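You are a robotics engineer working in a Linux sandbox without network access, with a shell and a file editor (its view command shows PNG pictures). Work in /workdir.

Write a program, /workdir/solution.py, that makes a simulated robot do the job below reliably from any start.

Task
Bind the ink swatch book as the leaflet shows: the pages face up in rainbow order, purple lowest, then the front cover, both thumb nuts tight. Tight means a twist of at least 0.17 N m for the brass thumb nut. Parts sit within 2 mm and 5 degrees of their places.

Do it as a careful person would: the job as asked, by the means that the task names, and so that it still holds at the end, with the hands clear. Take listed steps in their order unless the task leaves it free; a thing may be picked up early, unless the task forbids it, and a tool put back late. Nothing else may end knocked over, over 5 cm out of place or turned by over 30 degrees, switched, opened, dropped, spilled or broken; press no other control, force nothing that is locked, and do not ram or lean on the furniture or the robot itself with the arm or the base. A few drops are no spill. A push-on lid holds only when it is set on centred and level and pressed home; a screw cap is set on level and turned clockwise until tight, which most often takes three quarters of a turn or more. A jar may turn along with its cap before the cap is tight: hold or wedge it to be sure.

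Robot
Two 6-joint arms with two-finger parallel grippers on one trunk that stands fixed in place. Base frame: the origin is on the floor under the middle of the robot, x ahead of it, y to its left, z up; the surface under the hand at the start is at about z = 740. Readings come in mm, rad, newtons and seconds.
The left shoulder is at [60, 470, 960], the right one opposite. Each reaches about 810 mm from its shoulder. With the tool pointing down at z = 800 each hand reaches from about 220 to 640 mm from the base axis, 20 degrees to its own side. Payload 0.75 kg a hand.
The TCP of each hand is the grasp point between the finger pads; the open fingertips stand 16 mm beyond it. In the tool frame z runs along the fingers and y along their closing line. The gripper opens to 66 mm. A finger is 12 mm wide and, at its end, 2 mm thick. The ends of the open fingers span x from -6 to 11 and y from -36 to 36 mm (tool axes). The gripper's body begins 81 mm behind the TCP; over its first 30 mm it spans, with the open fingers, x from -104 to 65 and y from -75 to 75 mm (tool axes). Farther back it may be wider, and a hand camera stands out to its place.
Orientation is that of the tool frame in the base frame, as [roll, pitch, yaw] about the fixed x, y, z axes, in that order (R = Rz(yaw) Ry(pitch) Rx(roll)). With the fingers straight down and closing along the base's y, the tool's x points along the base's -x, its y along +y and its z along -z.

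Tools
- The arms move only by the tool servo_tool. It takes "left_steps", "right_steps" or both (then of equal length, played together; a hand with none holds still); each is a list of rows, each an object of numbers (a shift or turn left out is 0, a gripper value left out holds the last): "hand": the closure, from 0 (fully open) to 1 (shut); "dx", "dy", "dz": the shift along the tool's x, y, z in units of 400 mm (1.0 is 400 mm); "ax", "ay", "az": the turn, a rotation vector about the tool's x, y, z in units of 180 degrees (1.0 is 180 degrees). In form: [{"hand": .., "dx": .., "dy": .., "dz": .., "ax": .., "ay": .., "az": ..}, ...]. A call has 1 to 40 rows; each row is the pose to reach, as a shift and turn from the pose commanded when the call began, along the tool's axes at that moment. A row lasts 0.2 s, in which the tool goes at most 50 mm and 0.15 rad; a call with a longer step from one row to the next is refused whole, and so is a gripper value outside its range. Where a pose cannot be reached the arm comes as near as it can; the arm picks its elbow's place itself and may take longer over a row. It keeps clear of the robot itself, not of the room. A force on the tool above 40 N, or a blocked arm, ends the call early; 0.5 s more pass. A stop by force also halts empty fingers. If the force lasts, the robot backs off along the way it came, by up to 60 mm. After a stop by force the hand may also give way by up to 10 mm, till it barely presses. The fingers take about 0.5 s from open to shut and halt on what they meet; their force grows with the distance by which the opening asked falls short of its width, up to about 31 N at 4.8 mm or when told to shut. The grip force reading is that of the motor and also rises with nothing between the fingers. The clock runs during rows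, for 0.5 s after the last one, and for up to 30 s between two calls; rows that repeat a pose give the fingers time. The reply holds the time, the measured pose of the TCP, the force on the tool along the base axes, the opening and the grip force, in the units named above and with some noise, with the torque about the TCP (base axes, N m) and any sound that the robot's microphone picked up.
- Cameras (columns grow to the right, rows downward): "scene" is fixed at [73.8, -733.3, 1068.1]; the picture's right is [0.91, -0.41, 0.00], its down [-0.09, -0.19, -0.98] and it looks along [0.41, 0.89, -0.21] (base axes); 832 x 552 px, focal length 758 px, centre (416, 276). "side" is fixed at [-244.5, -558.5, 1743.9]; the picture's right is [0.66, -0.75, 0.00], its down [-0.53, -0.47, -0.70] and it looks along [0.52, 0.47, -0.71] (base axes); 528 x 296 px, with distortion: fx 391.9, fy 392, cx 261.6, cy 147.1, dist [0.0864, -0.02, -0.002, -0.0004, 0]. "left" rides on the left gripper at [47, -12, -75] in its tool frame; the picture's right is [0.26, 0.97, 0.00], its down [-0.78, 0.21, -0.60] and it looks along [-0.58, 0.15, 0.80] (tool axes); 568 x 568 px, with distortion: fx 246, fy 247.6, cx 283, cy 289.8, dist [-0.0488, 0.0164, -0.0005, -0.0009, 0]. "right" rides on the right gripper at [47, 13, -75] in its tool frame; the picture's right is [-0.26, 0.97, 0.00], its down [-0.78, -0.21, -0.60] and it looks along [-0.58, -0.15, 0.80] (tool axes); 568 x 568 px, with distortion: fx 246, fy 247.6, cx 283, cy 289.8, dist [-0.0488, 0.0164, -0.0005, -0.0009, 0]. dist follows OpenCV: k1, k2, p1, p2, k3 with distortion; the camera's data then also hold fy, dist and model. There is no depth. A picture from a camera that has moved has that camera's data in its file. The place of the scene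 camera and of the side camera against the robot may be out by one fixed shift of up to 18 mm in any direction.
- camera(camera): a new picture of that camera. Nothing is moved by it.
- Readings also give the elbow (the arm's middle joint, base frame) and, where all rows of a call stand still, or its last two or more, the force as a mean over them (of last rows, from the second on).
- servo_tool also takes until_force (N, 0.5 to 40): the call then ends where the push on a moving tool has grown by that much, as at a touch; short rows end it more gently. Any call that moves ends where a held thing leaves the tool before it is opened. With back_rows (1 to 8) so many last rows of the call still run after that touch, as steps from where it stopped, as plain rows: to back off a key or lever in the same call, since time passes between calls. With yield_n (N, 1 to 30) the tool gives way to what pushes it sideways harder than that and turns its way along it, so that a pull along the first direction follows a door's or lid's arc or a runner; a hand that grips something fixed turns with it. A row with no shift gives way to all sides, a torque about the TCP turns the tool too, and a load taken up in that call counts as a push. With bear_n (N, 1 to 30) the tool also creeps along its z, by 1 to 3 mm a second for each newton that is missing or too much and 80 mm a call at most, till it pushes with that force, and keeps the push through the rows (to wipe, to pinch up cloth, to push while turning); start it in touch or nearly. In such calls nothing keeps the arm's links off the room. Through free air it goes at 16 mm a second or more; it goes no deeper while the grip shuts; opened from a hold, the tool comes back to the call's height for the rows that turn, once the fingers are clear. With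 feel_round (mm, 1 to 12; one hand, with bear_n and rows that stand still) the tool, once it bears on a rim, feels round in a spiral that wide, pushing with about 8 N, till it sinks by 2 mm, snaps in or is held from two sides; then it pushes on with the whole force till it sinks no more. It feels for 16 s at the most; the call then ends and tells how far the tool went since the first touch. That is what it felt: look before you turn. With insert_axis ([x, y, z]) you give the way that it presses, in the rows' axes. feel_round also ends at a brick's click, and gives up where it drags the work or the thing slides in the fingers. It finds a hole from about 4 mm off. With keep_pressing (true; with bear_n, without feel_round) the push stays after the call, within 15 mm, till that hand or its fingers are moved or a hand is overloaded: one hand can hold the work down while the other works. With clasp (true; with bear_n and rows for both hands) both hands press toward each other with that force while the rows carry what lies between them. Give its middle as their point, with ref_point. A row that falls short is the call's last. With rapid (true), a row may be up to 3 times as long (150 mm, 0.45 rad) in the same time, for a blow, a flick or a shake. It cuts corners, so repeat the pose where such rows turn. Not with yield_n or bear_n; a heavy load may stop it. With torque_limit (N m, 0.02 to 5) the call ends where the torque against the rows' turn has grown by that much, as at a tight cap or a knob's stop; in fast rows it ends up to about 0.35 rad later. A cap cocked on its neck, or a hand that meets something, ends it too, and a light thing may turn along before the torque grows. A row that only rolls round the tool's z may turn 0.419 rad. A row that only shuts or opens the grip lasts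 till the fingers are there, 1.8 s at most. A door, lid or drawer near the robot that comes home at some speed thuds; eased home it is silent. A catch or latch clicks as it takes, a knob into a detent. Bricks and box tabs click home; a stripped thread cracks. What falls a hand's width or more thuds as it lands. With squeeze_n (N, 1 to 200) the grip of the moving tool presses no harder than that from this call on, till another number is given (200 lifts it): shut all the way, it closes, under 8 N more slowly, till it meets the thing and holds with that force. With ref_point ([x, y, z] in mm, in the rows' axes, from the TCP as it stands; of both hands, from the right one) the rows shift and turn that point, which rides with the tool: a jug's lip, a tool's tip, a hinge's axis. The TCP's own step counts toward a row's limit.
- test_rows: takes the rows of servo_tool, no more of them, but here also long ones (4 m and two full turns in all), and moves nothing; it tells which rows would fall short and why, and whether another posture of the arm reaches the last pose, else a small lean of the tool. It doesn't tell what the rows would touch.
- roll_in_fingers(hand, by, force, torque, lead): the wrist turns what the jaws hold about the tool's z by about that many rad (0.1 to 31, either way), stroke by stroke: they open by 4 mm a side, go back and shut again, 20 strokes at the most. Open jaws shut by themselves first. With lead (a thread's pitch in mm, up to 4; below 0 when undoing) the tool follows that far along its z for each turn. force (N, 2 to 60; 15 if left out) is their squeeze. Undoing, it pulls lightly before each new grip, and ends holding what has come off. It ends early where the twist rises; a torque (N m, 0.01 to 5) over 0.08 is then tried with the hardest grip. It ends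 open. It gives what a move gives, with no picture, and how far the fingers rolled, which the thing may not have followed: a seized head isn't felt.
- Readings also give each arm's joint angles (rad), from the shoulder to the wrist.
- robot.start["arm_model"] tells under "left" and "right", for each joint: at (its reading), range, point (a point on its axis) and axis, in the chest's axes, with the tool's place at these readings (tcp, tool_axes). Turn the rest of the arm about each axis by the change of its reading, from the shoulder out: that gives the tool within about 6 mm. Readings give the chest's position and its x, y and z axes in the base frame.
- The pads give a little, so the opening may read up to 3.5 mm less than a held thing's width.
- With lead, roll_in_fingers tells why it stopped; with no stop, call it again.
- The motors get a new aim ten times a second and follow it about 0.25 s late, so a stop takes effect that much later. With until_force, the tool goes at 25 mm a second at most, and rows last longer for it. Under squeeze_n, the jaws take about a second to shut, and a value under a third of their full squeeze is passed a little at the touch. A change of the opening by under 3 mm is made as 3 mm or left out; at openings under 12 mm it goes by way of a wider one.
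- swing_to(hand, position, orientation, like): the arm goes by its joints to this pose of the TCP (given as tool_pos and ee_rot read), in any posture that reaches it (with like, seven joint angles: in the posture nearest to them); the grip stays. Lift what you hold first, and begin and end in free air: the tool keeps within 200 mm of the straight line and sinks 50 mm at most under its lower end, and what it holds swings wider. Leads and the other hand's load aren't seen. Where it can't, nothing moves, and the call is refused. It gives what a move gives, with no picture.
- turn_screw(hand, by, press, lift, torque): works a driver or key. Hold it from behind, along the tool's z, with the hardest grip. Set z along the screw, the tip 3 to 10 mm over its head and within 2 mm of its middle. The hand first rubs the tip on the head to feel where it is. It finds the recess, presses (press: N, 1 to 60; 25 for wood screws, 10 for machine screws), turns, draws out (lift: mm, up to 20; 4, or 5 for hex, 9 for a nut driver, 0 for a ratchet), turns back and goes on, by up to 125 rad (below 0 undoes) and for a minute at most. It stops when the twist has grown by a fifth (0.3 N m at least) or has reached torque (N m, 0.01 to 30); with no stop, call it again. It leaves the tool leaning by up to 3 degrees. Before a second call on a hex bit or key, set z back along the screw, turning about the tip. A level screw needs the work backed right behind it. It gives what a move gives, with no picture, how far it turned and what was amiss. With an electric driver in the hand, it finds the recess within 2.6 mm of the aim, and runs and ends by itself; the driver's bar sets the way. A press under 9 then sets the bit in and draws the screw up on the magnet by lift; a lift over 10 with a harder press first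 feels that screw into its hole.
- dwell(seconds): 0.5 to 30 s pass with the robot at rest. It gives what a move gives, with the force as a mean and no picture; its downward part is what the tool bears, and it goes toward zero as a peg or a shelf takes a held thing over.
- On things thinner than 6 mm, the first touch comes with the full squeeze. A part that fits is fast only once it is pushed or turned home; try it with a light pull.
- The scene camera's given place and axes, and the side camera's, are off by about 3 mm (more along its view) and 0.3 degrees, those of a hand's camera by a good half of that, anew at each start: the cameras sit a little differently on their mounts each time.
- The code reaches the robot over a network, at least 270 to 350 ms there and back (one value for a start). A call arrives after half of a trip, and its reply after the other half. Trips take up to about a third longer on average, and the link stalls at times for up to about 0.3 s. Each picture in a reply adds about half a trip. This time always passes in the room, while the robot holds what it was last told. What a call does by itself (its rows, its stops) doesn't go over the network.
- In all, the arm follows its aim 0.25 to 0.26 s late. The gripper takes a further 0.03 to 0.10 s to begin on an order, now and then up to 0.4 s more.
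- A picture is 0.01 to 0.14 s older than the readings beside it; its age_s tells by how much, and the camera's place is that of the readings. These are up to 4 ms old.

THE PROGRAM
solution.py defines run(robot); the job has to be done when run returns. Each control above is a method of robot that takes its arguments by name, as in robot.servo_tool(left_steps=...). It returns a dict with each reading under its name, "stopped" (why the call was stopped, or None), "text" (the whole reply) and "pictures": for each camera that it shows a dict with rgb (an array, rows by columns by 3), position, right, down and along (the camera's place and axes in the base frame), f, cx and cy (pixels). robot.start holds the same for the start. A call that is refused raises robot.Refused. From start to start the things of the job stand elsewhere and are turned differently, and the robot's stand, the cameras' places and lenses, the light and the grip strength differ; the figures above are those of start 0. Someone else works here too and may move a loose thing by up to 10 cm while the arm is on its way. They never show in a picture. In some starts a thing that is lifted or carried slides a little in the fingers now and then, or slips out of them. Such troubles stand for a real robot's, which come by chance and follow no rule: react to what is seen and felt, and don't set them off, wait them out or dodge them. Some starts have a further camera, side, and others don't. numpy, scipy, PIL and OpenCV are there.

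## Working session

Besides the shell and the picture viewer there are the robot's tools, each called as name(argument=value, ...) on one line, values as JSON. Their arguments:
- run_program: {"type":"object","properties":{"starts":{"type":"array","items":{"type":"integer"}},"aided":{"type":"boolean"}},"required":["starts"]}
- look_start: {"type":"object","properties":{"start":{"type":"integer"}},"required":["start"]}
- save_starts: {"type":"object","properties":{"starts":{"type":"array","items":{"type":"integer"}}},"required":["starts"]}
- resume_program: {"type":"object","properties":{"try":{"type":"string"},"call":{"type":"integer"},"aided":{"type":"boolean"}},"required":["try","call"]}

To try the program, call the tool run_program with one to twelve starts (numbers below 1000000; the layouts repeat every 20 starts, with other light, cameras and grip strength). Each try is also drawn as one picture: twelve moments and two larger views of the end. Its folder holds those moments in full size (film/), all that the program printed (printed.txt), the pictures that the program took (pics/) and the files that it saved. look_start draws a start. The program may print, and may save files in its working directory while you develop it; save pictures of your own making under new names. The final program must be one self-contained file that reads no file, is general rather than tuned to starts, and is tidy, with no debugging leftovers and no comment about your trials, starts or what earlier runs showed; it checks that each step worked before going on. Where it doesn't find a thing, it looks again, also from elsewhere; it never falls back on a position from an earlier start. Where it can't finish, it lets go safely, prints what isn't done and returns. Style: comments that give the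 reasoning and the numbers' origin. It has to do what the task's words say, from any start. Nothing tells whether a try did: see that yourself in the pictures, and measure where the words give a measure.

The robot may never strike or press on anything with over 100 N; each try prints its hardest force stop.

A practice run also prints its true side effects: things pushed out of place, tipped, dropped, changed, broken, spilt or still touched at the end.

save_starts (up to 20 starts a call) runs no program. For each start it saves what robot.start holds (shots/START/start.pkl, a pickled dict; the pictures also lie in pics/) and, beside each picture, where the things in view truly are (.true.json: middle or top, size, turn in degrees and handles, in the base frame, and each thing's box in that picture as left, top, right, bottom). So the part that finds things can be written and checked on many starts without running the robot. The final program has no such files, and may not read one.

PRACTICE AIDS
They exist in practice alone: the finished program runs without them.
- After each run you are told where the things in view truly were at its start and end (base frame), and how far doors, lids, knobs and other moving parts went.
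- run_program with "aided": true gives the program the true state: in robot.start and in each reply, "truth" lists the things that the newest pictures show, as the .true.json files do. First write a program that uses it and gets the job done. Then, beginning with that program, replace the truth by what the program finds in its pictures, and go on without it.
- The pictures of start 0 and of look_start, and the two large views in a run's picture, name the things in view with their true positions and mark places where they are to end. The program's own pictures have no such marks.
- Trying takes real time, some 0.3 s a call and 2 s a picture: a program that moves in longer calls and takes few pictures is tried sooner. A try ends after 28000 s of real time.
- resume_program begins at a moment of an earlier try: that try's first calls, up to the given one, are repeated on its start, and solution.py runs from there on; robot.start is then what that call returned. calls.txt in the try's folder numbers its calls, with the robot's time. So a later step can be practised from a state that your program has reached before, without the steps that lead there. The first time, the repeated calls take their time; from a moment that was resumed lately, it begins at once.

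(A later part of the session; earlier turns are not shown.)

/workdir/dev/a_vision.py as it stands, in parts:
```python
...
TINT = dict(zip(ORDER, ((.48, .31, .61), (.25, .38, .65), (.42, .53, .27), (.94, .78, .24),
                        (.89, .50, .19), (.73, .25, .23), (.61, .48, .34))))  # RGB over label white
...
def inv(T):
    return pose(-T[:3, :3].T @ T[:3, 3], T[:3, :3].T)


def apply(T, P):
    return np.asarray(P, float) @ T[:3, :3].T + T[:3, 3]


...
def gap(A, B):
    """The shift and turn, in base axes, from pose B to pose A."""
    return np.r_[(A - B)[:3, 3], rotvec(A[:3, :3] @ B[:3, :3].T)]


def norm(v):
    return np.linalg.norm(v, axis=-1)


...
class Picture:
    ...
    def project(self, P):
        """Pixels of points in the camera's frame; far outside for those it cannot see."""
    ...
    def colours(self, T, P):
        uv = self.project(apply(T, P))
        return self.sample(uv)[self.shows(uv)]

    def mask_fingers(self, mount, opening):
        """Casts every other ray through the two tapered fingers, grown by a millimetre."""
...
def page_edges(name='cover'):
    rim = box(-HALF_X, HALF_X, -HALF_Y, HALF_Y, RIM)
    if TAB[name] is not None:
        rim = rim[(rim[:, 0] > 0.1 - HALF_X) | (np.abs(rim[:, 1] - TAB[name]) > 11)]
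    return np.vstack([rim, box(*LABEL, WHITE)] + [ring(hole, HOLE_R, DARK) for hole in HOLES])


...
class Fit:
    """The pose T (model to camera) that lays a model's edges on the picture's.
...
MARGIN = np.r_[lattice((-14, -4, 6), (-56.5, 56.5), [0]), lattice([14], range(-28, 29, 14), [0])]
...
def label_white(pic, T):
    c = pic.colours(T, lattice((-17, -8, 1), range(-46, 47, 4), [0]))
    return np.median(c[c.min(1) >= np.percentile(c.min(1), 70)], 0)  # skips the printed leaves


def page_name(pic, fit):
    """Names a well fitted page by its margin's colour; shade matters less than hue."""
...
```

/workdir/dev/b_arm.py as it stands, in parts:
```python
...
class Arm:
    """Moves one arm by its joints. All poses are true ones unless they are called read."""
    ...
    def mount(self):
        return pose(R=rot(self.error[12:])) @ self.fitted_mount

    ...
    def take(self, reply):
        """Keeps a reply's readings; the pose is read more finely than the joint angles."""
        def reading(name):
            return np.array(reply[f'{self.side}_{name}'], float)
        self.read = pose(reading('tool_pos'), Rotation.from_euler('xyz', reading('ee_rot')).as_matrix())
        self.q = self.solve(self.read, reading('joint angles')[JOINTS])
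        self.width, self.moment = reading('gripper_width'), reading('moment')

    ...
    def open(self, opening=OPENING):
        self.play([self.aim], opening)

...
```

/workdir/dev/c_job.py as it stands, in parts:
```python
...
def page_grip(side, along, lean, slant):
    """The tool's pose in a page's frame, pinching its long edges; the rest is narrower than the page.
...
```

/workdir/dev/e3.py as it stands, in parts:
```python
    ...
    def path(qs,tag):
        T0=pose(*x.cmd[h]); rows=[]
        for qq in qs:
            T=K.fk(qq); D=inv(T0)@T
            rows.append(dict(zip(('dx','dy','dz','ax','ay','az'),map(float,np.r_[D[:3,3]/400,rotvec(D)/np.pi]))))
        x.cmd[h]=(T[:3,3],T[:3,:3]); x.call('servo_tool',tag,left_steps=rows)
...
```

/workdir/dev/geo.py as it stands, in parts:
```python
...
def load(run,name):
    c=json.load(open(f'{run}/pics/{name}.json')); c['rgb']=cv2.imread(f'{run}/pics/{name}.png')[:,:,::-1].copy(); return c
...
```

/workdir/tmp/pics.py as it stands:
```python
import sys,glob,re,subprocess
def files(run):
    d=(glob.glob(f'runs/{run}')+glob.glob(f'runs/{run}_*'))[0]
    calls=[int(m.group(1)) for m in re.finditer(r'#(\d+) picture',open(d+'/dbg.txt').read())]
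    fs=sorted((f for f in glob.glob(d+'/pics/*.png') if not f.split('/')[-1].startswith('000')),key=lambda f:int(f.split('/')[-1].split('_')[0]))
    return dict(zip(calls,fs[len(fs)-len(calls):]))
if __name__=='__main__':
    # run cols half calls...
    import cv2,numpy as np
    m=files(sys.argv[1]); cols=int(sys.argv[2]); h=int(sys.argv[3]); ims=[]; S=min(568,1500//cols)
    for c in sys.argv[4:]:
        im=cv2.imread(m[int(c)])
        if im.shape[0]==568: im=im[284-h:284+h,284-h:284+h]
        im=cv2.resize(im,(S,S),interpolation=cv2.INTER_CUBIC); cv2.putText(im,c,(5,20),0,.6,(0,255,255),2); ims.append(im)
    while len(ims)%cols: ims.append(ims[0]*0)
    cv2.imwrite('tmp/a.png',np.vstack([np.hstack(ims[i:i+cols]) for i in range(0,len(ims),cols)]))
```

```bash
cd /workdir && awk '/805.9\]   nut_on/{f=1} f' runs/008_start1/dbg.txt | cut -c1-215 | head -50; ls -la --time-style=full-iso runs/009_start1/{printed.txt,state4.pkl,dbg.txt} runs/009_start7/{printed.txt,state4.pkl,dbg.txt}; tail -2 runs/008_start1/dbg.txt runs/009_start1/dbg.txt | cut -c1-200; ls runs/008_start1
```

```text
[ 805.9]   nut_on 6.404172715559639
[ 813.6]   approach left [443.11  98.28 829.89] x 1 miss [-0.35 -0.95  0.88 -0.29  0.18  0.14] lag [ -0.69   9.14  14.81   3.03  -6.32 -16.83] #370 F [0.7, -0.5, 1.3] M [0.04, 0.11, -0.02] w 39.6 g 0.1
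[ 823.3]   approach left [443.11  98.28 814.89] x 3 miss [-0.42  0.05  0.01 -0.37  0.07  0.18] lag [ -0.05  12.75   8.6    5.34  -1.23 -15.25] #373 F [0.1, -0.8, 1.0] M [0.06, 0.04, -0.01] w 39.6 g 0.1
[ 825.7]   shut went [-0.12  0.01 -1.53 -0.11  0.07 -0.13] #374 F [1.1, -1.2, 6.3] M [0.06, 0.07, -0.05] w 23.2 g 9.9
[ 832.0]   stroke None [443.06  99.66 812.83] q-aim [ -2.69 -11.13  -4.2   -2.49  -1.87  21.19] #376 F [-0.6, 0.2, 3.4] M [0.0, 0.01, 0.02] w 22.8 g 9.5
[ 833.2]   open went [ 0.32  0.46 -0.14  0.09 -0.18 -0.29] #377 F [0.5, 0.1, 0.8] M [0.03, 0.02, 0.05] w 39.6 g 0.0
[ 839.7]   approach left [443.11  98.28 814.89] x 1 miss [ 0.49 -0.19 -0.57  0.24 -0.04  0.03] lag [ -1.01   8.43  14.86   9.16  -5.46 -18.28] #379 F [0.6, 0.3, 0.9] M [0.03, 0.05, 0.02] w 39.6 g 0.2
[ 842.1]   shut went [-0.21  1.57 -2.18 -0.07  0.31 -0.09] #380 F [-0.8, 0.0, 5.4] M [-0.02, 0.02, 0.02] w 24.0 g 9.3
[ 848.9]   stroke None [442.58  98.91 810.25] q-aim [ 0.59 -2.35 -9.76 -8.08 -2.94 28.78] #382 F [0.0, -0.6, 4.0] M [-0.03, -0.04, 0.06] w 23.6 g 10.0
[ 850.1]   open went [ 0.49  0.94 -0.02 -0.03  0.1  -0.57] #383 F [0.2, 0.8, -0.4] M [-0.04, -0.05, 0.0] w 39.6 g 0.1
[ 856.6]   approach left [443.11  98.28 814.89] x 1 miss [-0.46  0.2   0.6  -0.04 -0.12 -0.21] lag [ -1.67  12.52   9.22  10.13  -1.91 -15.66] #385 F [1.1, -0.1, 1.0] M [0.08, 0.06, -0.01] w 39.6 g 0.0
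[ 859.0]   shut went [-0.26 -0.66 -1.1  -0.34  0.17 -0.01] #386 F [1.1, -1.1, 4.0] M [0.11, 0.18, 0.01] w 24.4 g 9.7
[ 865.9]   stroke None [443.72  99.75 813.13] q-aim [ -2.7  -12.28  -3.2   -5.45  -4.76  22.19] #388 F [1.3, -0.4, 3.3] M [0.03, 0.07, 0.04] w 24.4 g 9.6
[ 867.1]   open went [-0.31 -0.18 -0.23 -0.04  0.1  -0.63] #389 F [-1.4, 0.7, 0.5] M [-0.01, -0.05, 0.01] w 40.4 g 0.0
[ 873.6]   approach left [443.11  98.28 814.89] x 1 miss [ 0.27 -0.16  0.18  0.14  0.09  0.04] lag [ -1.77   9.66  15.36  10.85  -7.95 -16.8 ] #391 F [0.8, -1.0, 1.4] M [0.07, 0.03, -0.01] w 40.4 g 0.0
[ 876.0]   shut went [ 0.06  0.26 -1.89 -0.26  0.23  0.15] #392 F [1.2, -1.5, 9.0] M [0.05, 0.11, -0.03] w 22.8 g 10.0
[ 882.3]   stroke None [444.13  99.34 810.93] q-aim [ -2.56  -4.04 -11.75  -6.01  -1.77  24.01] #394 F [3.3, -2.7, 2.9] M [0.0, -0.01, 0.05] w 22.8 g 9.5
[ 883.5]   open went [-0.3   0.01 -0.12 -0.    0.06 -0.51] #395 F [1.4, -0.8, 0.0] M [-0.07, -0.1, 0.04] w 39.6 g 0.1
[ 890.0]   approach left [443.11  98.28 814.89] x 1 miss [ 0.04  0.09 -0.47 -0.02 -0.17 -0.04] lag [ -2.28  10.78  11.51  12.75  -2.84 -17.26] #397 F [0.4, -1.2, 0.7] M [0.04, 0.05, -0.02] w 39.6 g 0.0
[ 892.4]   shut went [-0.53  0.2  -0.84 -0.19  0.43  0.05] #398 F [-1.8, 0.8, 5.7] M [0.06, 0.11, 0.01] w 24.0 g 9.9
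[ 899.2]   stroke None [439.59  96.   812.61] q-aim [ 5.21 -8.24 -8.14  1.08  0.48 21.44] #400 F [-1.8, -0.2, 5.5] M [0.05, 0.01, 0.02] w 23.6 g 9.3
[ 900.5]   open went [ 2.22  2.19 -0.31  0.1  -0.17 -0.23] #401 F [-0.7, 0.0, 0.4] M [-0.01, 0.01, -0.03] w 39.6 g 0.0
[ 913.6]   approach left [443.11  98.28 814.89] x 3 miss [ 0.07 -0.08 -0.1   0.14  0.02 -0.19] lag [ -1.92   9.47  14.05  10.3   -5.11 -15.49] #405 F [0.3, -1.3, 1.4] M [0.1, 0.08, -0.02] w 39.6 g 0.0
[ 916.0]   shut went [ 0.33 -0.15 -1.7  -0.43  0.18  0.1 ] #406 F [1.6, -1.5, 7.1] M [0.11, 0.11, -0.02] w 24.4 g 10.1
[ 922.4]   stroke None [445.25 101.35 810.58] q-aim [-5.86 -5.06 -6.77 -7.58 -6.61 20.91] #408 F [3.3, -1.7, 6.8] M [0.09, 0.12, 0.01] w 22.8 g 9.4
[ 923.6]   open went [-1.57 -0.07 -0.05  0.19  0.24 -0.29] #409 F [-1.3, 1.6, -0.3] M [-0.07, -0.09, -0.01] w 39.6 g 0.0
[ 936.5]   approach left [443.11  98.28 814.89] x 3 miss [ 0.44 -0.22 -0.78 -0.    0.27  0.09] lag [ -0.27   7.67  15.51   4.5   -5.9  -16.02] #413 F [-1.4, 0.8, 1.8] M [0.07, 0.08, -0.01] w 39.6 g 0.1
[ 938.8]   shut went [-0.35  0.8  -1.88  0.24  0.06 -0.02] #414 F [-1.6, 1.0, 3.4] M [-0.05, 0.0, 0.03] w 24.0 g 9.7
[ 946.2]   stroke None [437.21  94.08 811.67] q-aim [  9.09  -3.12 -12.72   8.92   4.61  26.1 ] #416 F [-4.0, -1.2, 8.2] M [-0.13, -0.01, 0.16] w 24.0 g 11.1
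[ 947.5]   open went [ 4.67  4.78  0.13  0.38 -0.4  -0.44] #417 F [1.1, -0.6, 0.6] M [0.04, 0.11, 0.04] w 40.0 g 0.1
[ 966.9]   approach left [443.11  98.28 814.89] x 5 miss [ 0.03  0.42  0.7  -0.06 -0.07 -0.32] lag [ -1.36  13.23   8.47   9.3   -1.32 -16.18] #423 F [-0.5, -0.6, 1.4] M [0.09, 0.01, 0.01] w 40.0 g 0.2
[ 970.4]   shut went [-0.33  1.54 -3.42  0.32  0.26 -0.09] #424 F [-1.0, 1.3, 0.8] M [0.03, 0.02, 0.04] w 0.0 g 13.2
[ 970.4] RECOVER <run_path>.Trouble: the nut is not on its post
[ 971.8]   open went [-0.22 -0.28 -0.24 -0.1   0.07  0.34] #425 F [-0.9, -0.7, 0.7] M [-0.03, 0.03, 0.01] w 65.6 g 0.1
[ 971.8] FASTEN [ 14. -40.   0.] [442.75  98.63 804.89]
[ 977.2]    #428 picture left
[ 977.2]   nut_on None
[ 980.9]    #431 picture left
[ 980.9]     saw cover(0.73,[-1.   0.   1.1]) | marks 17
[ 980.9]   nuts []
[ 985.3]    #434 picture left
[ 985.3]     saw  | marks 17
[ 985.3]   nuts []
[ 990.2]    #437 picture left
[ 990.2]     saw  | marks 17
[ 990.2]   nuts []
[ 994.7]    #440 picture left
[ 994.7]     saw  | marks 17
[ 994.7]   nuts []
[ 999.2]    #443 picture left
-rw-r--r-- 1 agent agent 56997 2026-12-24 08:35:28.044274775 +0000 runs/009_start1/dbg.txt
-rw-r--r-- 1 agent agent   793 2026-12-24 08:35:14.256679903 +0000 runs/009_start1/printed.txt
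-rw-r--r-- 1 agent agent 14993 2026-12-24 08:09:50.202202285 +0000 runs/009_start1/state4.pkl
-rw-r--r-- 1 agent agent  5381 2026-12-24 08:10:28.862672617 +0000 runs/009_start7/dbg.txt
-rw-r--r-- 1 agent agent   575 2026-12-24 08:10:26.489390070 +0000 runs/009_start7/printed.txt
-rw-r--r-- 1 agent agent 13706 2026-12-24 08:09:50.450997233 +0000 runs/009_start7/state4.pkl
calls.txt
dbg.txt
film
film.png
pics
printed.txt
solution.pytail: option used in invalid context -- 2
```

```bash
cd /workdir && cat > tmp/off.py <<'E'
"""offline helpers: load pictures and state of a run"""
import sys, json, pickle, glob, cv2, numpy as np
sys.path.insert(0, '/workdir/tmp')
exec(open('/workdir/dev/a_vision.py').read() + open('/workdir/dev/b_arm.py').read() + open('/workdir/dev/c_job.py').read())
from pics import files
np.set_printoptions(precision=2, suppress=True, linewidth=200)
def shot(f):
    d = json.load(open(f[:-4] + '.json')); d['rgb'] = cv2.imread(f)[..., ::-1]; return d
def arm_of(run, n, side=0):
    st = pickle.load(open(f'/workdir/runs/{run}/state{n}.pkl', 'rb')); a = Arm.__new__(Arm); a.__dict__.update(st['arms'][side]); return a, st
def at(run, call, arm):
    L = {n: r for n, _, _, r in pickle.load(open(f'/workdir/runs/{run}/log.pkl', 'rb'))}
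    arm.take(L[call - 1]); pic = Picture(shot(files(run)[call])); pic.mask_fingers(arm.mount(), arm.width); return pic
def draw(pic, items, scale=2):
    im = cv2.resize(np.uint8(pic.img[..., ::-1] * (0.6 + 0.4 * pic.free[..., None])), None, fx=scale, fy=scale, interpolation=cv2.INTER_CUBIC)
    for T, E, m in items:
        uv = (pic.project(apply(T, E[:, :3])) + .5) * scale - .5
        for i, p in enumerate(uv): cv2.circle(im, tuple(np.int32(np.round(p))), 1, (0, 255, 0) if m is None or m[i] else (0, 0, 255), -1)
    return im
E
cat > tmp/t1.py <<'E'
exec(open('tmp/off.py').read())
run='009_start1'; arm,st=arm_of(run,85)
H=inv(page_grip(1,-12,0,0))
ims=[]
for c in (99,105,135,149):
    pic=at(run,c,arm); E=page_edges('yellow')
    f=Fit(pic,inv(arm.mount())@H,E,(12,8,5,3,2,2))
    margin = pic.colours(f.T, MARGIN); e=np.log((np.median(margin, 0) + 1) / label_white(pic, f.T) / list(TINT.values())); e=norm(e-.5*e.mean(1,keepdims=True))
    print(c,f.share,f.seen,page_name(pic,f),e,gap(inv(H)@arm.mount()@f.T,np.eye(4)))
    ims.append(draw(pic,[(f.T,E,f.matched)])[:720,300:900])
cv2.imwrite('tmp/a.png',np.hstack(ims[:3]))
E
python3 tmp/t1.py
```

```text
99 0.9711538461538461 208 yellow [1.52 1.81 0.77 0.23 0.28 0.9  0.76] [ 0.26  0.29  0.66 -0.    0.01  0.  ]
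105 0.9278846153846154 208 orange [1.48 1.77 0.72 0.26 0.26 0.85 0.72] [ 0.25  0.3   0.62 -0.    0.    0.  ]
135 0.927536231884058 207 yellow [1.55 1.84 0.79 0.26 0.29 0.91 0.79] [ 0.24 -0.65  2.3   0.08 -0.   -0.  ]
149 0.9271844660194175 206 yellow [1.54 1.83 0.78 0.25 0.28 0.9  0.78] [ 0.19 -0.89  3.42  0.17 -0.01  0.  ]
```

View /workdir/tmp/a.png

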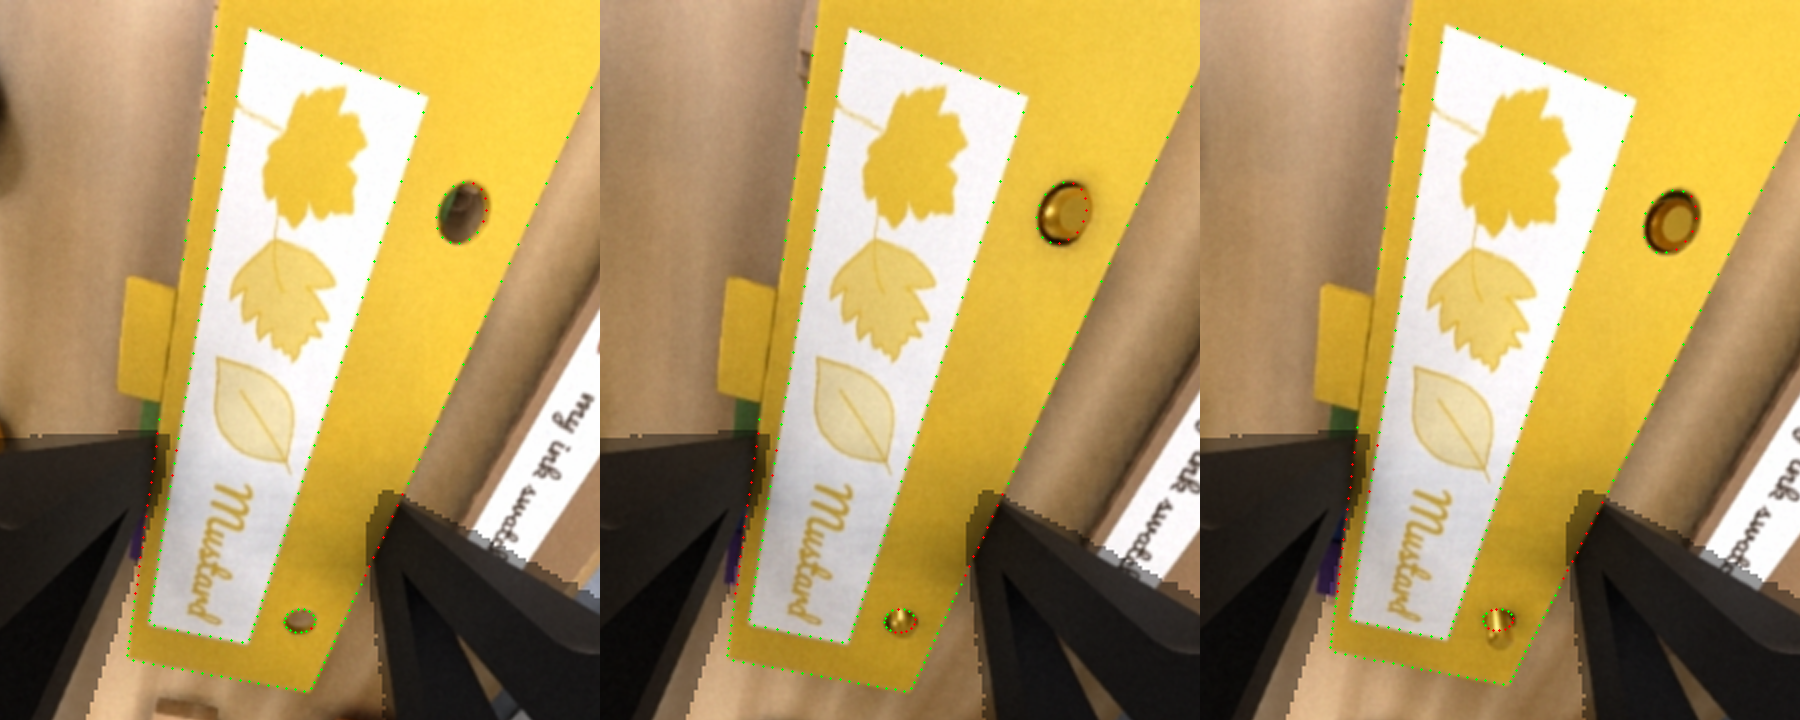

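```bash
cd /workdir && cat build.sh && cat dev/a_vision.py
```

```text
#!/bin/bash
cd /workdir
cat dev/a_vision.py dev/b_arm.py dev/c_job.py > tmp/clean.py
if [ "$1" = final ]; then cp tmp/clean.py solution.py; else cat tmp/clean.py dev/z_debug.py $1 > solution.py; fi
python3 -m py_compile solution.py && wc -l solution.py
"""Bind the ink swatch book: thread six pages and the cover on the posts, then screw on both nuts.

The hand cameras do all the measuring. Edge models of the parts are fitted to their pictures, and
the same fits calibrate the arms, whose readings are some degrees and millimetres off.
Units are mm, rad, N and N m; a pose is a 4 x 4 matrix.
"""
from itertools import product

import cv2
import numpy as np
from scipy.spatial.transform import Rotation

# ------------------------------------------------------------------------------------- the parts
# Sizes are measured from close pictures of the parts. Each frame lies in the middle of the part's
# top face, z up; for pages and book, x points to the bound edge and y runs along it.
ORDER = ('purple', 'blue', 'green', 'yellow', 'orange', 'red', 'cover')  # bottom to top
TAB = dict(zip(ORDER, (-52.5, -31.5, -10.5, 10.5, 31.5, 52.5, None)))    # y of the 18 x 8 index tab
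TINT = dict(zip(ORDER, ((.48, .31, .61), (.25, .38, .65), (.42, .53, .27), (.94, .78, .24),
                        (.89, .50, .19), (.73, .25, .23), (.61, .48, .34))))  # RGB over label white
HALF_X, HALF_Y, THICK = 24., 63., 3.
HOLES = np.array([(14., 40., 0.), (14., -40., 0.)])
HOLE_R, POST_R, POST_H = 3.6, 2.8, 34.
LABEL = (-20.2, 4., -50., 50.)
NUT_R, NUT_H, NUT_GRIP_H, BORE_R = 12.3, 14., 9., 3.
PAGE_TOP, BOOK_TOP = 13., 15.  # over the board: a page on its rest, the back cover in its cradle
BOARD_Z = 750.                 # a 10 mm board on the 740 mm table; a first guess only
UP = np.array([0., 0., 1.])
DEG = np.pi / 180


# -------------------------------------------------------------------------------------- geometry
def pose(p=(0, 0, 0), R=np.eye(3)):
    T = np.eye(4)
    T[:3, :3], T[:3, 3] = R, p
    return T


def rot(v):
    return cv2.Rodrigues(np.array(v, float))[0]


def rotvec(T):
    return Rotation.from_matrix(T[:3, :3]).as_rotvec()


def axes(x, y, z):
    """The rotation nearest to three rounded axes."""
    return Rotation.from_matrix(np.array([x, y, z]).T).as_matrix()


def inv(T):
    return pose(-T[:3, :3].T @ T[:3, 3], T[:3, :3].T)


def apply(T, P):
    return np.asarray(P, float) @ T[:3, :3].T + T[:3, 3]


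def twist(v):
    return pose(v[:3], rot(v[3:]))


def turn_about(point, v):
    R = rot(v)
    return pose(point - R @ point, R)


def gap(A, B):
    """The shift and turn, in base axes, from pose B to pose A."""
    return np.r_[(A - B)[:3, 3], rotvec(A[:3, :3] @ B[:3, :3].T)]


def norm(v):
    return np.linalg.norm(v, axis=-1)


def unit(v):
    return np.asarray(v, float) / (norm(v)[..., None] + 1e-12)


def raised(T, dz):
    return pose(UP * dz) @ T


def flat(p, yaw=0.):
    return pose(p, rot(UP * yaw))


def yaw_of(T):
    return np.arctan2(T[1, 0], T[0, 0])


def tilt_of(T):
    return np.arccos(np.clip(T[2, 2], -1, 1))


# -------------------------------------------------------------------------------------- pictures
class Picture:
    def __init__(self, shot):
        # A slight blur takes out the grain without moving edges.
        self.img = cv2.GaussianBlur(np.asarray(shot['rgb'], np.float32), (0, 0), 0.6)
        self.f = np.array([shot['f'], shot.get('fy', shot['f'])])
        self.c = np.array([shot['cx'], shot['cy']])
        self.dist = np.array(shot.get('dist', np.zeros(5)), float)
        self.given = pose(shot['position'], axes(shot['right'], shot['down'], shot['along']))
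        self.free = np.ones(self.img.shape[:2], np.float32)  # 0 where the fingers block the view

    def project(self, P):
        """Pixels of points in the camera's frame; far outside for those it cannot see."""
        ahead = P[..., 2] > 5
        z = np.where(ahead, P[..., 2], 1.)
        x, y = P[..., 0] / z, P[..., 1] / z
        r2 = x * x + y * y
        k1, k2, p1, p2, k3 = self.dist
        g = 1 + r2 * (k1 + r2 * (k2 + r2 * k3))
        uv = np.stack([x * g + 2 * p1 * x * y + p2 * (r2 + 2 * x * x),
                       y * g + 2 * p2 * x * y + p1 * (r2 + 2 * y * y)], -1)
        return np.where((ahead & (r2 < 4))[..., None], uv * self.f + self.c, -1000.)

    def rays(self, uv):
        K = np.array([[self.f[0], 0, self.c[0]], [0, self.f[1], self.c[1]], [0, 0, 1]])
        xy = cv2.undistortPoints(np.array(uv, float).reshape(-1, 1, 2), K, self.dist)[:, 0]
        return np.c_[xy, np.ones(len(xy))]

    def on_plane(self, camera, uv, z):
        """Where the rays through these pixels meet a level plane."""
        d = self.rays(uv) @ camera[:3, :3].T
        return camera[:3, 3] + d * ((z - camera[2, 3]) / np.minimum(d[:, 2:], -1e-3))

    def sample(self, uv, img=None):
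        grid = np.asarray(uv, np.float32).reshape(len(uv), -1, 2)
        out = cv2.remap(self.img if img is None else img, grid, None, cv2.INTER_LINEAR)
        return out[:, 0] if uv.ndim == 2 else out

    def shows(self, uv):
        return self.sample(uv, self.free) > 0.99

    def colours(self, T, P):
        uv = self.project(apply(T, P))
        return self.sample(uv)[self.shows(uv)]

    def mask_fingers(self, mount, opening):
        """Casts every other ray through the two tapered fingers, grown by a millimetre."""
        h, w = self.free.shape
        d = self.rays(np.mgrid[:w:2, :h:2].T) @ mount[:3, :3].T
        hit = np.zeros(len(d), bool)
        for back in np.arange(0., 78., 2.):
            reach = (TIP[2] + 1 - back - mount[2, 3]) / np.maximum(d[:, 2:], 1e-3)
            x, y = (mount[:2, 3] + d[:, :2] * reach).T
            side = np.abs(y) - opening / 2
            hit |= ((np.abs(x - TIP[0]) < TIP_HALF + 0.7 + 0.22 * back)
                    & (side > -0.7) & (side < 3.6 + 0.45 * back))
        hit = (hit | (d[:, 2] < 0.42)).reshape(-1, (w + 1) // 2).astype(np.uint8)
        self.free = 1. - np.float32(cv2.dilate(cv2.resize(hit, (w, h)), np.ones((3, 3))))


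# ----------------------------------------------------------------------------------- edge models
# A model has one row per edge point: place, tangent, direction into the part, kind of contrast.
# RIM is a top edge that only shows where the side face under it is turned away from the camera.
ANY, RIM, WHITE, DARK, BLACK, BRASS = range(6)
TIP, TIP_HALF = np.array([3.35, 0., 16.]), 4.75  # middle and half width of the fingers' ends


def line(a, b, kind, inward=None, step=2.5):
    a, b = np.array(a, float), np.array(b, float)
    length, along = norm(b - a), unit(b - a)
    at = np.linspace(1.5, length - 1.5, max(2, int(length / step)))  # corners are blurred
    rest = np.r_[along, np.cross(UP, along) if inward is None else inward, kind]
    return np.c_[a + at[:, None] * along, np.tile(rest, (len(at), 1))]


def ring(middle, radius, kind, n=16):
    a = np.arange(n) * 2 * np.pi / n
    out = np.c_[np.cos(a), np.sin(a), np.zeros(n)]
    return np.c_[middle + radius * out, np.cross(UP, out), -out, np.full(n, kind)]


def box(x0, x1, y0, y1, kind, step=2.5):
    c = [(x0, y0, 0), (x1, y0, 0), (x1, y1, 0), (x0, y1, 0)]
    return np.vstack([line(c[i - 1], c[i], kind, step=step) for i in range(4)])


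def facing(E, eye):
    """Which of these edges have their outside toward the eye."""
    return ((eye - E[:, :3]) * E[:, 6:9]).sum(1) < 0


def finger_edges():
    """The open fingers' outline: ends 66 mm apart, flanks that widen by 0.2 mm per mm."""
    return np.vstack([edge for s in (-1, 1) for edge in (
        line((-1.4, 33 * s, 16), (8.1, 33 * s, 16), BLACK, (0, 0, -1), 1.2),
        line((-1.4, 33 * s, 16), (-9., 33 * s, -20), BLACK, (1, 0, 0)),
        line((8.1, 35.9 * s, 16), (13.4, 44.5 * s, -8), BLACK, (-1, 0, 0)))])


def page_edges(name='cover'):
    rim = box(-HALF_X, HALF_X, -HALF_Y, HALF_Y, RIM)
    if TAB[name] is not None:
        rim = rim[(rim[:, 0] > 0.1 - HALF_X) | (np.abs(rim[:, 1] - TAB[name]) > 11)]
    return np.vstack([rim, box(*LABEL, WHITE)] + [ring(hole, HOLE_R, DARK) for hole in HOLES])


def post_edges(eye, foot, hole):
    """The flanks and far rim of a post, from the height foot up to its 1 mm chamfer."""
    side = np.cross(UP, unit((eye - hole) * (1, 1, 0)))
    top = ring(hole + UP * (POST_H - 1), POST_R, BRASS)
    return np.vstack([top[~facing(top, eye)]] + [
        line(hole + s * POST_R * side + UP * foot, hole + s * POST_R * side + UP * POST_H, BRASS,
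             -s * side, 1.5) for s in (-1, 1)])


def book_edges(eye):
    """The posts, and the four pale cradle corners that lie flush round the bare back cover.

    The cover's own rim is left out: it hardly shows against the shaded board.
    """
    corner = np.array([(12.4, 63.5), (24.5, 63.5), (24.5, 51.3), (30.3, 51.3), (30.3, 69.2), (12.4, 69.2)])
    edges = [post_edges(eye, 0., hole) for hole in HOLES]
    for sx, sy in product((1, -1), repeat=2):
        c = np.c_[corner * (sx, sy), np.zeros(6)][::sx * sy]
        edges += [line(c[i - 1], c[i], WHITE, step=2.) for i in range(6)]
    return np.vstack(edges)


def nut_edges(eye):
    low = ring(-UP * NUT_GRIP_H, NUT_R, ANY, 36)
    return np.vstack([ring(UP * 0, NUT_R, ANY, 36), ring(UP * 0, BORE_R, ANY, 12), low[facing(low, eye)]])


def blueness(rgb):
    """Under 0.4 for brass, lit or shaded; about 0.6 for the wood and the covers."""
    return rgb[..., 2] / (rgb[..., :2].mean(-1) + 1)


def contrast(outside, inside, kind):
    """The step across an edge, scaled to about grey levels."""
    step = inside - outside
    return np.select([kind == WHITE, kind == DARK, kind == BLACK, kind == BRASS],
                     [1.7 * (inside.min(-1) - outside.min(-1)), -step.sum(-1) / 1.7,
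                      outside.max(-1) - inside.max(-1), 150 * (blueness(outside) - blueness(inside))],
                     norm(step))


def find_edges(pic, T, E, reach):
    """Looks up to reach pixels across each model edge for the contrast that belongs there."""
    uv = pic.project(apply(T, E[:, :3]))
    along = unit(pic.project(apply(T, E[:, :3] + 0.2 * E[:, 3:6])) - uv)
    across = along[:, ::-1] * (-1, 1)
    inward = pic.project(apply(T, E[:, :3] + 0.2 * E[:, 6:9])) - uv
    across *= np.where((inward * across).sum(1) < 0, -1, 1)[:, None]
    at = np.arange(-reach - 1.5, reach + 1.6, 0.5)
    grid = uv[:, None] + at[:, None] * across[:, None]
    profile = sum(pic.sample(grid + k * along[:, None]) for k in (-1, 0, 1)) / 3
    G = contrast(profile[:, :-2], profile[:, 2:], E[:, 9:])
    light = profile.max(2)  # the fingers stay under 105 of 255 in any light
    G *= (E[:, 9:] != BLACK) | (np.c_[light[:, 5:], light[:, -3:]] < 105)
    peaks = G[:, 1:-1] * (G[:, 1:-1] >= G[:, :-2]) * (G[:, 1:-1] > G[:, 2:])
    k = np.argmax(peaks * np.exp(-0.5 * (at[2:-2] / reach) ** 2), 1)
    rows = np.arange(len(E))
    a, b, c = (G[rows, k + i] for i in range(3))
    offset = at[k + 2] + 0.25 * np.clip((a - c) / np.minimum(a - 2 * b + c, -1e-6), -1, 1)
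    eye = inv(T)[:3, 3]
    seen = pic.shows(grid[:, [0, len(at) // 2, -1]]).all(1)
    seen &= (E[:, 9] != RIM) | (((eye - E[:, :3]) * E[:, 6:9]).sum(1) > -0.08 * eye[2])
    weight = np.minimum(b / 20, 1) * (seen & (peaks[rows, k] > 5))  # 5 grey levels is just grain
    return uv + offset[:, None] * across, across, weight, seen


class Fit:
    """The pose T (model to camera) that lays a model's edges on the picture's.

    The search narrows in each round, and far hits count less and less. sigma says how far the
    pose may stray from the guess, along and about the model's axes.
    """
    FREE = (1e3, 1e3, 1e3, .15, .15, 1.)

    def __init__(self, pic, guess, E, reaches=(7, 5, 3, 2, 2), sigma=FREE):
        T, prior = guess, np.diag(np.array(sigma) ** -2.)

        def miss(T):
            return ((hit - pic.project(apply(T, E[:, :3]))) * across).sum(1)

        for reach in reaches:
            hit, across, weight, seen = find_edges(pic, T, E, reach)
            for _ in range(3):
                r = miss(T)
                J = np.stack([(r - miss(T @ twist(e))) / e.sum()
                              for e in np.diag([.01] * 3 + [1e-4] * 3)], 1)
                w = 4 * weight / (1 + (4 * r / reach) ** 2) ** 2  # a clear edge is good to 0.5 px
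                w *= np.abs(J).max(1) < 1e5
                back = inv(T) @ guess
                H = J.T @ (J * w[:, None]) + prior
                T = T @ twist(np.linalg.solve(H, J.T @ (w * r) + prior @ np.r_[back[:3, 3], rotvec(back)]))
        self.T, self.cov = T, np.linalg.inv(H)
        self.matched = (weight > 0) & (np.abs(miss(T)) < 0.8)
        self.seen = seen.sum()
        self.share = self.matched.sum() / max(self.seen, 1)


def sweep(pic, T, E, shifts, width):
    """How well a model fits at each of many shifts, by the contrast width mm to either side."""
    uv = [pic.project(apply(T, shifts[:, None] + E[:, :3] + s * width * E[:, 6:9])) for s in (-1, 1)]
    score = np.clip(contrast(pic.sample(uv[0]), pic.sample(uv[1]), E[:, 9]) / 25, -1, 1)
    return (score * pic.shows(uv[0]) * pic.shows(uv[1])).mean(1)


def lattice(*ranges):
    return np.array(list(product(*ranges)), float)


# ----------------------------------------------------------------------------- finding the parts
MARGIN = np.r_[lattice((-14, -4, 6), (-56.5, 56.5), [0]), lattice([14], range(-28, 29, 14), [0])]


def blobs(mask, smallest):
    contours, tree = cv2.findContours(np.uint8(mask), cv2.RETR_CCOMP, cv2.CHAIN_APPROX_SIMPLE)
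    return [cv2.convexHull(c)[:, 0].astype(np.float32) for i, c in enumerate(contours)
            if tree[0, i, 3] < 0 and cv2.contourArea(c) > smallest]


def corners(hull):
    """Drops a hull's least corners until four are left; None unless they keep most of its area."""
    P = hull
    while len(P) > 4:
        a, b = np.roll(P, 1, 0) - P, np.roll(P, -1, 0) - P
        P = np.delete(P, np.argmin(np.abs(a[:, 0] * b[:, 1] - a[:, 1] * b[:, 0])), 0)
    return P if len(P) == 4 and cv2.contourArea(P) > 0.85 * cv2.contourArea(hull) else None


def label_guesses(pic, camera, level):
    """Page poses from white 24 x 100 patches in a plain margin, best first, for any brightness."""
    white, guesses = pic.img.min(2), []
    for threshold in range(60, 250, 15):
        for quad in map(corners, blobs(white > threshold, 100)):
            if quad is None:
                continue
            P = pic.on_plane(camera, quad, level)
            sides = np.roll(P, -1, 0) - P
            short, long = sorted([(sides[0] - sides[2]) / 2, (sides[1] - sides[3]) / 2], key=norm)
            aspect = norm(long) / max(norm(short), 1)
            if not (70 < norm(long) < 150 and 2.8 < aspect < 6.2):
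                continue
            middle = camera[:3, 3] + (P.mean(0) - camera[:3, 3]) * 100 / norm(long)
            for s in (1, -1):  # the wide margin tells which way round the page lies
                T = inv(camera) @ flat(middle, np.arctan2(-s * long[0], s * long[1])) @ pose((8.1, 0, 0))
                margin = pic.sample(pic.project(apply(T, MARGIN)))
                spread = np.median(np.abs(margin[6:] - np.median(margin[:6], 0)).max(1))
                if spread < 35 and np.median(margin.min(1)) < threshold:
                    guesses.append((spread + 10 * abs(aspect - 4.13), T))
    return [T for _, T in sorted(guesses, key=lambda g: g[0])]


def label_white(pic, T):
    c = pic.colours(T, lattice((-17, -8, 1), range(-46, 47, 4), [0]))
    return np.median(c[c.min(1) >= np.percentile(c.min(1), 70)], 0)  # skips the printed leaves


def page_name(pic, fit):
    """Names a well fitted page by its margin's colour; shade matters less than hue."""
    margin = pic.colours(fit.T, MARGIN)
    if fit.share < 0.7 or fit.seen < 100 or len(margin) < 3:
        return None
    error = np.log((np.median(margin, 0) + 1) / label_white(pic, fit.T) / list(TINT.values()))
    error = norm(error - 0.5 * error.mean(1, keepdims=True))
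    return ORDER[np.argmin(error)] if error.min() < 0.45 else None


def find_pages(pic, camera, board):
    found, tried = {}, []
    for T in label_guesses(pic, camera, board + PAGE_TOP):
        sight = unit(apply(T, (-8, 0, 0)))
        if (any(norm(sight - unit(apply(f.T, (-8, 0, 0)))) < 0.03 for f in found.values())
                or sum(norm(sight - s) < 0.02 and T[:3, 0] @ x > 0 for s, x in tried) > 1):
            continue
        tried.append((sight, T[:3, 0]))
        fit = Fit(pic, T, page_edges())
        name = page_name(pic, fit)
        if name is None or abs((camera @ fit.T)[2, 3] - board - 20) > 50:
            continue
        # The leaflet's drawings fit the model too, but they lie on white paper.
        around = pic.colours(fit.T, box(-36, 36, -75, 75, ANY, 6)[:, :3]) / label_white(pic, fit.T)
        if np.mean(around.min(1) > 0.85) < 0.2 and (name not in found or fit.share > found[name].share):
            found[name] = fit
    return found


def track_page(pic, guess, name):
    """Fits a page that should be within about 8 mm of a guess; None if it is not."""
    E = page_edges(name)
    for wide in (False, True):
        if wide:
            shifts = lattice(range(-6, 7, 2), range(-12, 13, 2), range(-6, 7, 3))
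            guess = guess @ pose(shifts[np.argmax(sweep(pic, guess, E[::2], shifts, 1.3))])
        fit = Fit(pic, guess, E, (12, 8, 5, 3, 2, 2))
        if page_name(pic, fit) == name:
            return fit
    return None


def track_held_page(pic, guess, name):
    """As track_page, for a page that may also have tipped about the fingers' closing line."""
    for tip in (0, 8, -8, 16, -16, 26, -26):
        fit = track_page(pic, guess @ pose(R=rot((tip * DEG, 0, 0))), name)
        if fit:
            return fit
    return None


def track_book(pic, guess):
    E = book_edges(inv(guess)[:3, 3])
    shifts = lattice(np.arange(-6, 7, 1.5), np.arange(-6, 7, 1.5), range(-6, 7, 3))
    guess = guess @ pose(shifts[np.argmax(sweep(pic, guess, E, shifts, 1.3))])
    fit = Fit(pic, guess, E, (4, 3, 2, 2), (1e3, 1e3, 5., .01, .01, 1.))
    return fit if fit.share > 0.65 and fit.seen > 130 else None


def find_book(pic, camera, board, middle):
    """Sweeps an upright post over the board, then fits the book to pairs of them 80 mm apart."""
    spots = lattice(range(-150, 151, 2), range(-150, 151, 2), [0])
    origin = inv(camera) @ pose((*middle, board + BOOK_TOP))
    eye = inv(origin)[:3, 3]
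    side = 6 * np.cross(UP, unit((eye - spots) * (1, 1, 0)))[:, None]
    axis = spots[:, None] + np.outer(np.linspace(2, POST_H - 2, 7), UP)
    blue = np.where(pic.free > 0, blueness(pic.img), 0)
    left, post, right = (pic.sample(pic.project(apply(origin, axis + s * side)), blue) for s in (-1, 0, 1))
    score = (np.clip(np.minimum(left, right) - post, 0, 0.3) * (post > 0)).mean(1)
    posts = []
    while len(posts) < 6 and score.max() > 0.08:
        posts.append(spots[score.argmax()])
        score[norm(spots - posts[-1]) < 12] = 0
    fits = []
    for a, b in product(posts, repeat=2):
        if abs(norm(a - b) - 80) < 12:
            guess = flat((a + b) / 2, np.arctan2(b[0] - a[0], a[1] - b[1])) @ pose((-HOLES[0, 0], 0, 0))
            fits.append(track_book(pic, origin @ guess))
    return max(filter(None, fits), key=lambda f: f.share, default=None)


def track_nut(pic, guess, span=6., depth=4.):
    """Fits an upright nut within span mm sideways and depth mm in height of a guess."""
    E = nut_edges(inv(guess)[:3, 3])
    side = np.arange(-span, span + .1, 0.75)
    shifts = lattice(side, side, np.linspace(-depth, depth, 5))
    guess = guess @ pose(shifts[np.argmax(sweep(pic, guess, E, shifts, 0.8))])
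    fit = Fit(pic, guess, E, (3, 2.5, 2, 2), (5., 5., depth, .02, .02, .001))
    top = pic.colours(fit.T, ring(UP * 0, 8., ANY)[:, :3])
    brass = len(top) > 4 and np.median(blueness(top)) < 0.5
    return fit if brass and fit.share > 0.65 and fit.seen > 30 else None


def find_nuts(pic, camera, board):
    """Brass reflects hardly any blue: fits a nut to each such patch of about its size."""
    blue, found, tried = blueness(pic.img), [], []
    for threshold in np.arange(0.2, 0.55, 0.08):
        for hull in blobs(blue < threshold, 80):
            P = pic.on_plane(camera, hull, board + NUT_H - 3)
            (x, y), size, _ = cv2.minAreaRect(np.float32(P[:, :2]))
            spot = np.array([x, y, board + NUT_H])
            if 19 < min(size) and max(size) < 42 and all(norm(spot - s) > 4 for s in tried):
                tried.append(spot)
                fit = track_nut(pic, inv(camera) @ pose(spot), depth=2.)
                if fit and all(norm((fit.T - f.T)[:3, 3]) > 15 for f in found):
                    found.append(fit)
    return found
```

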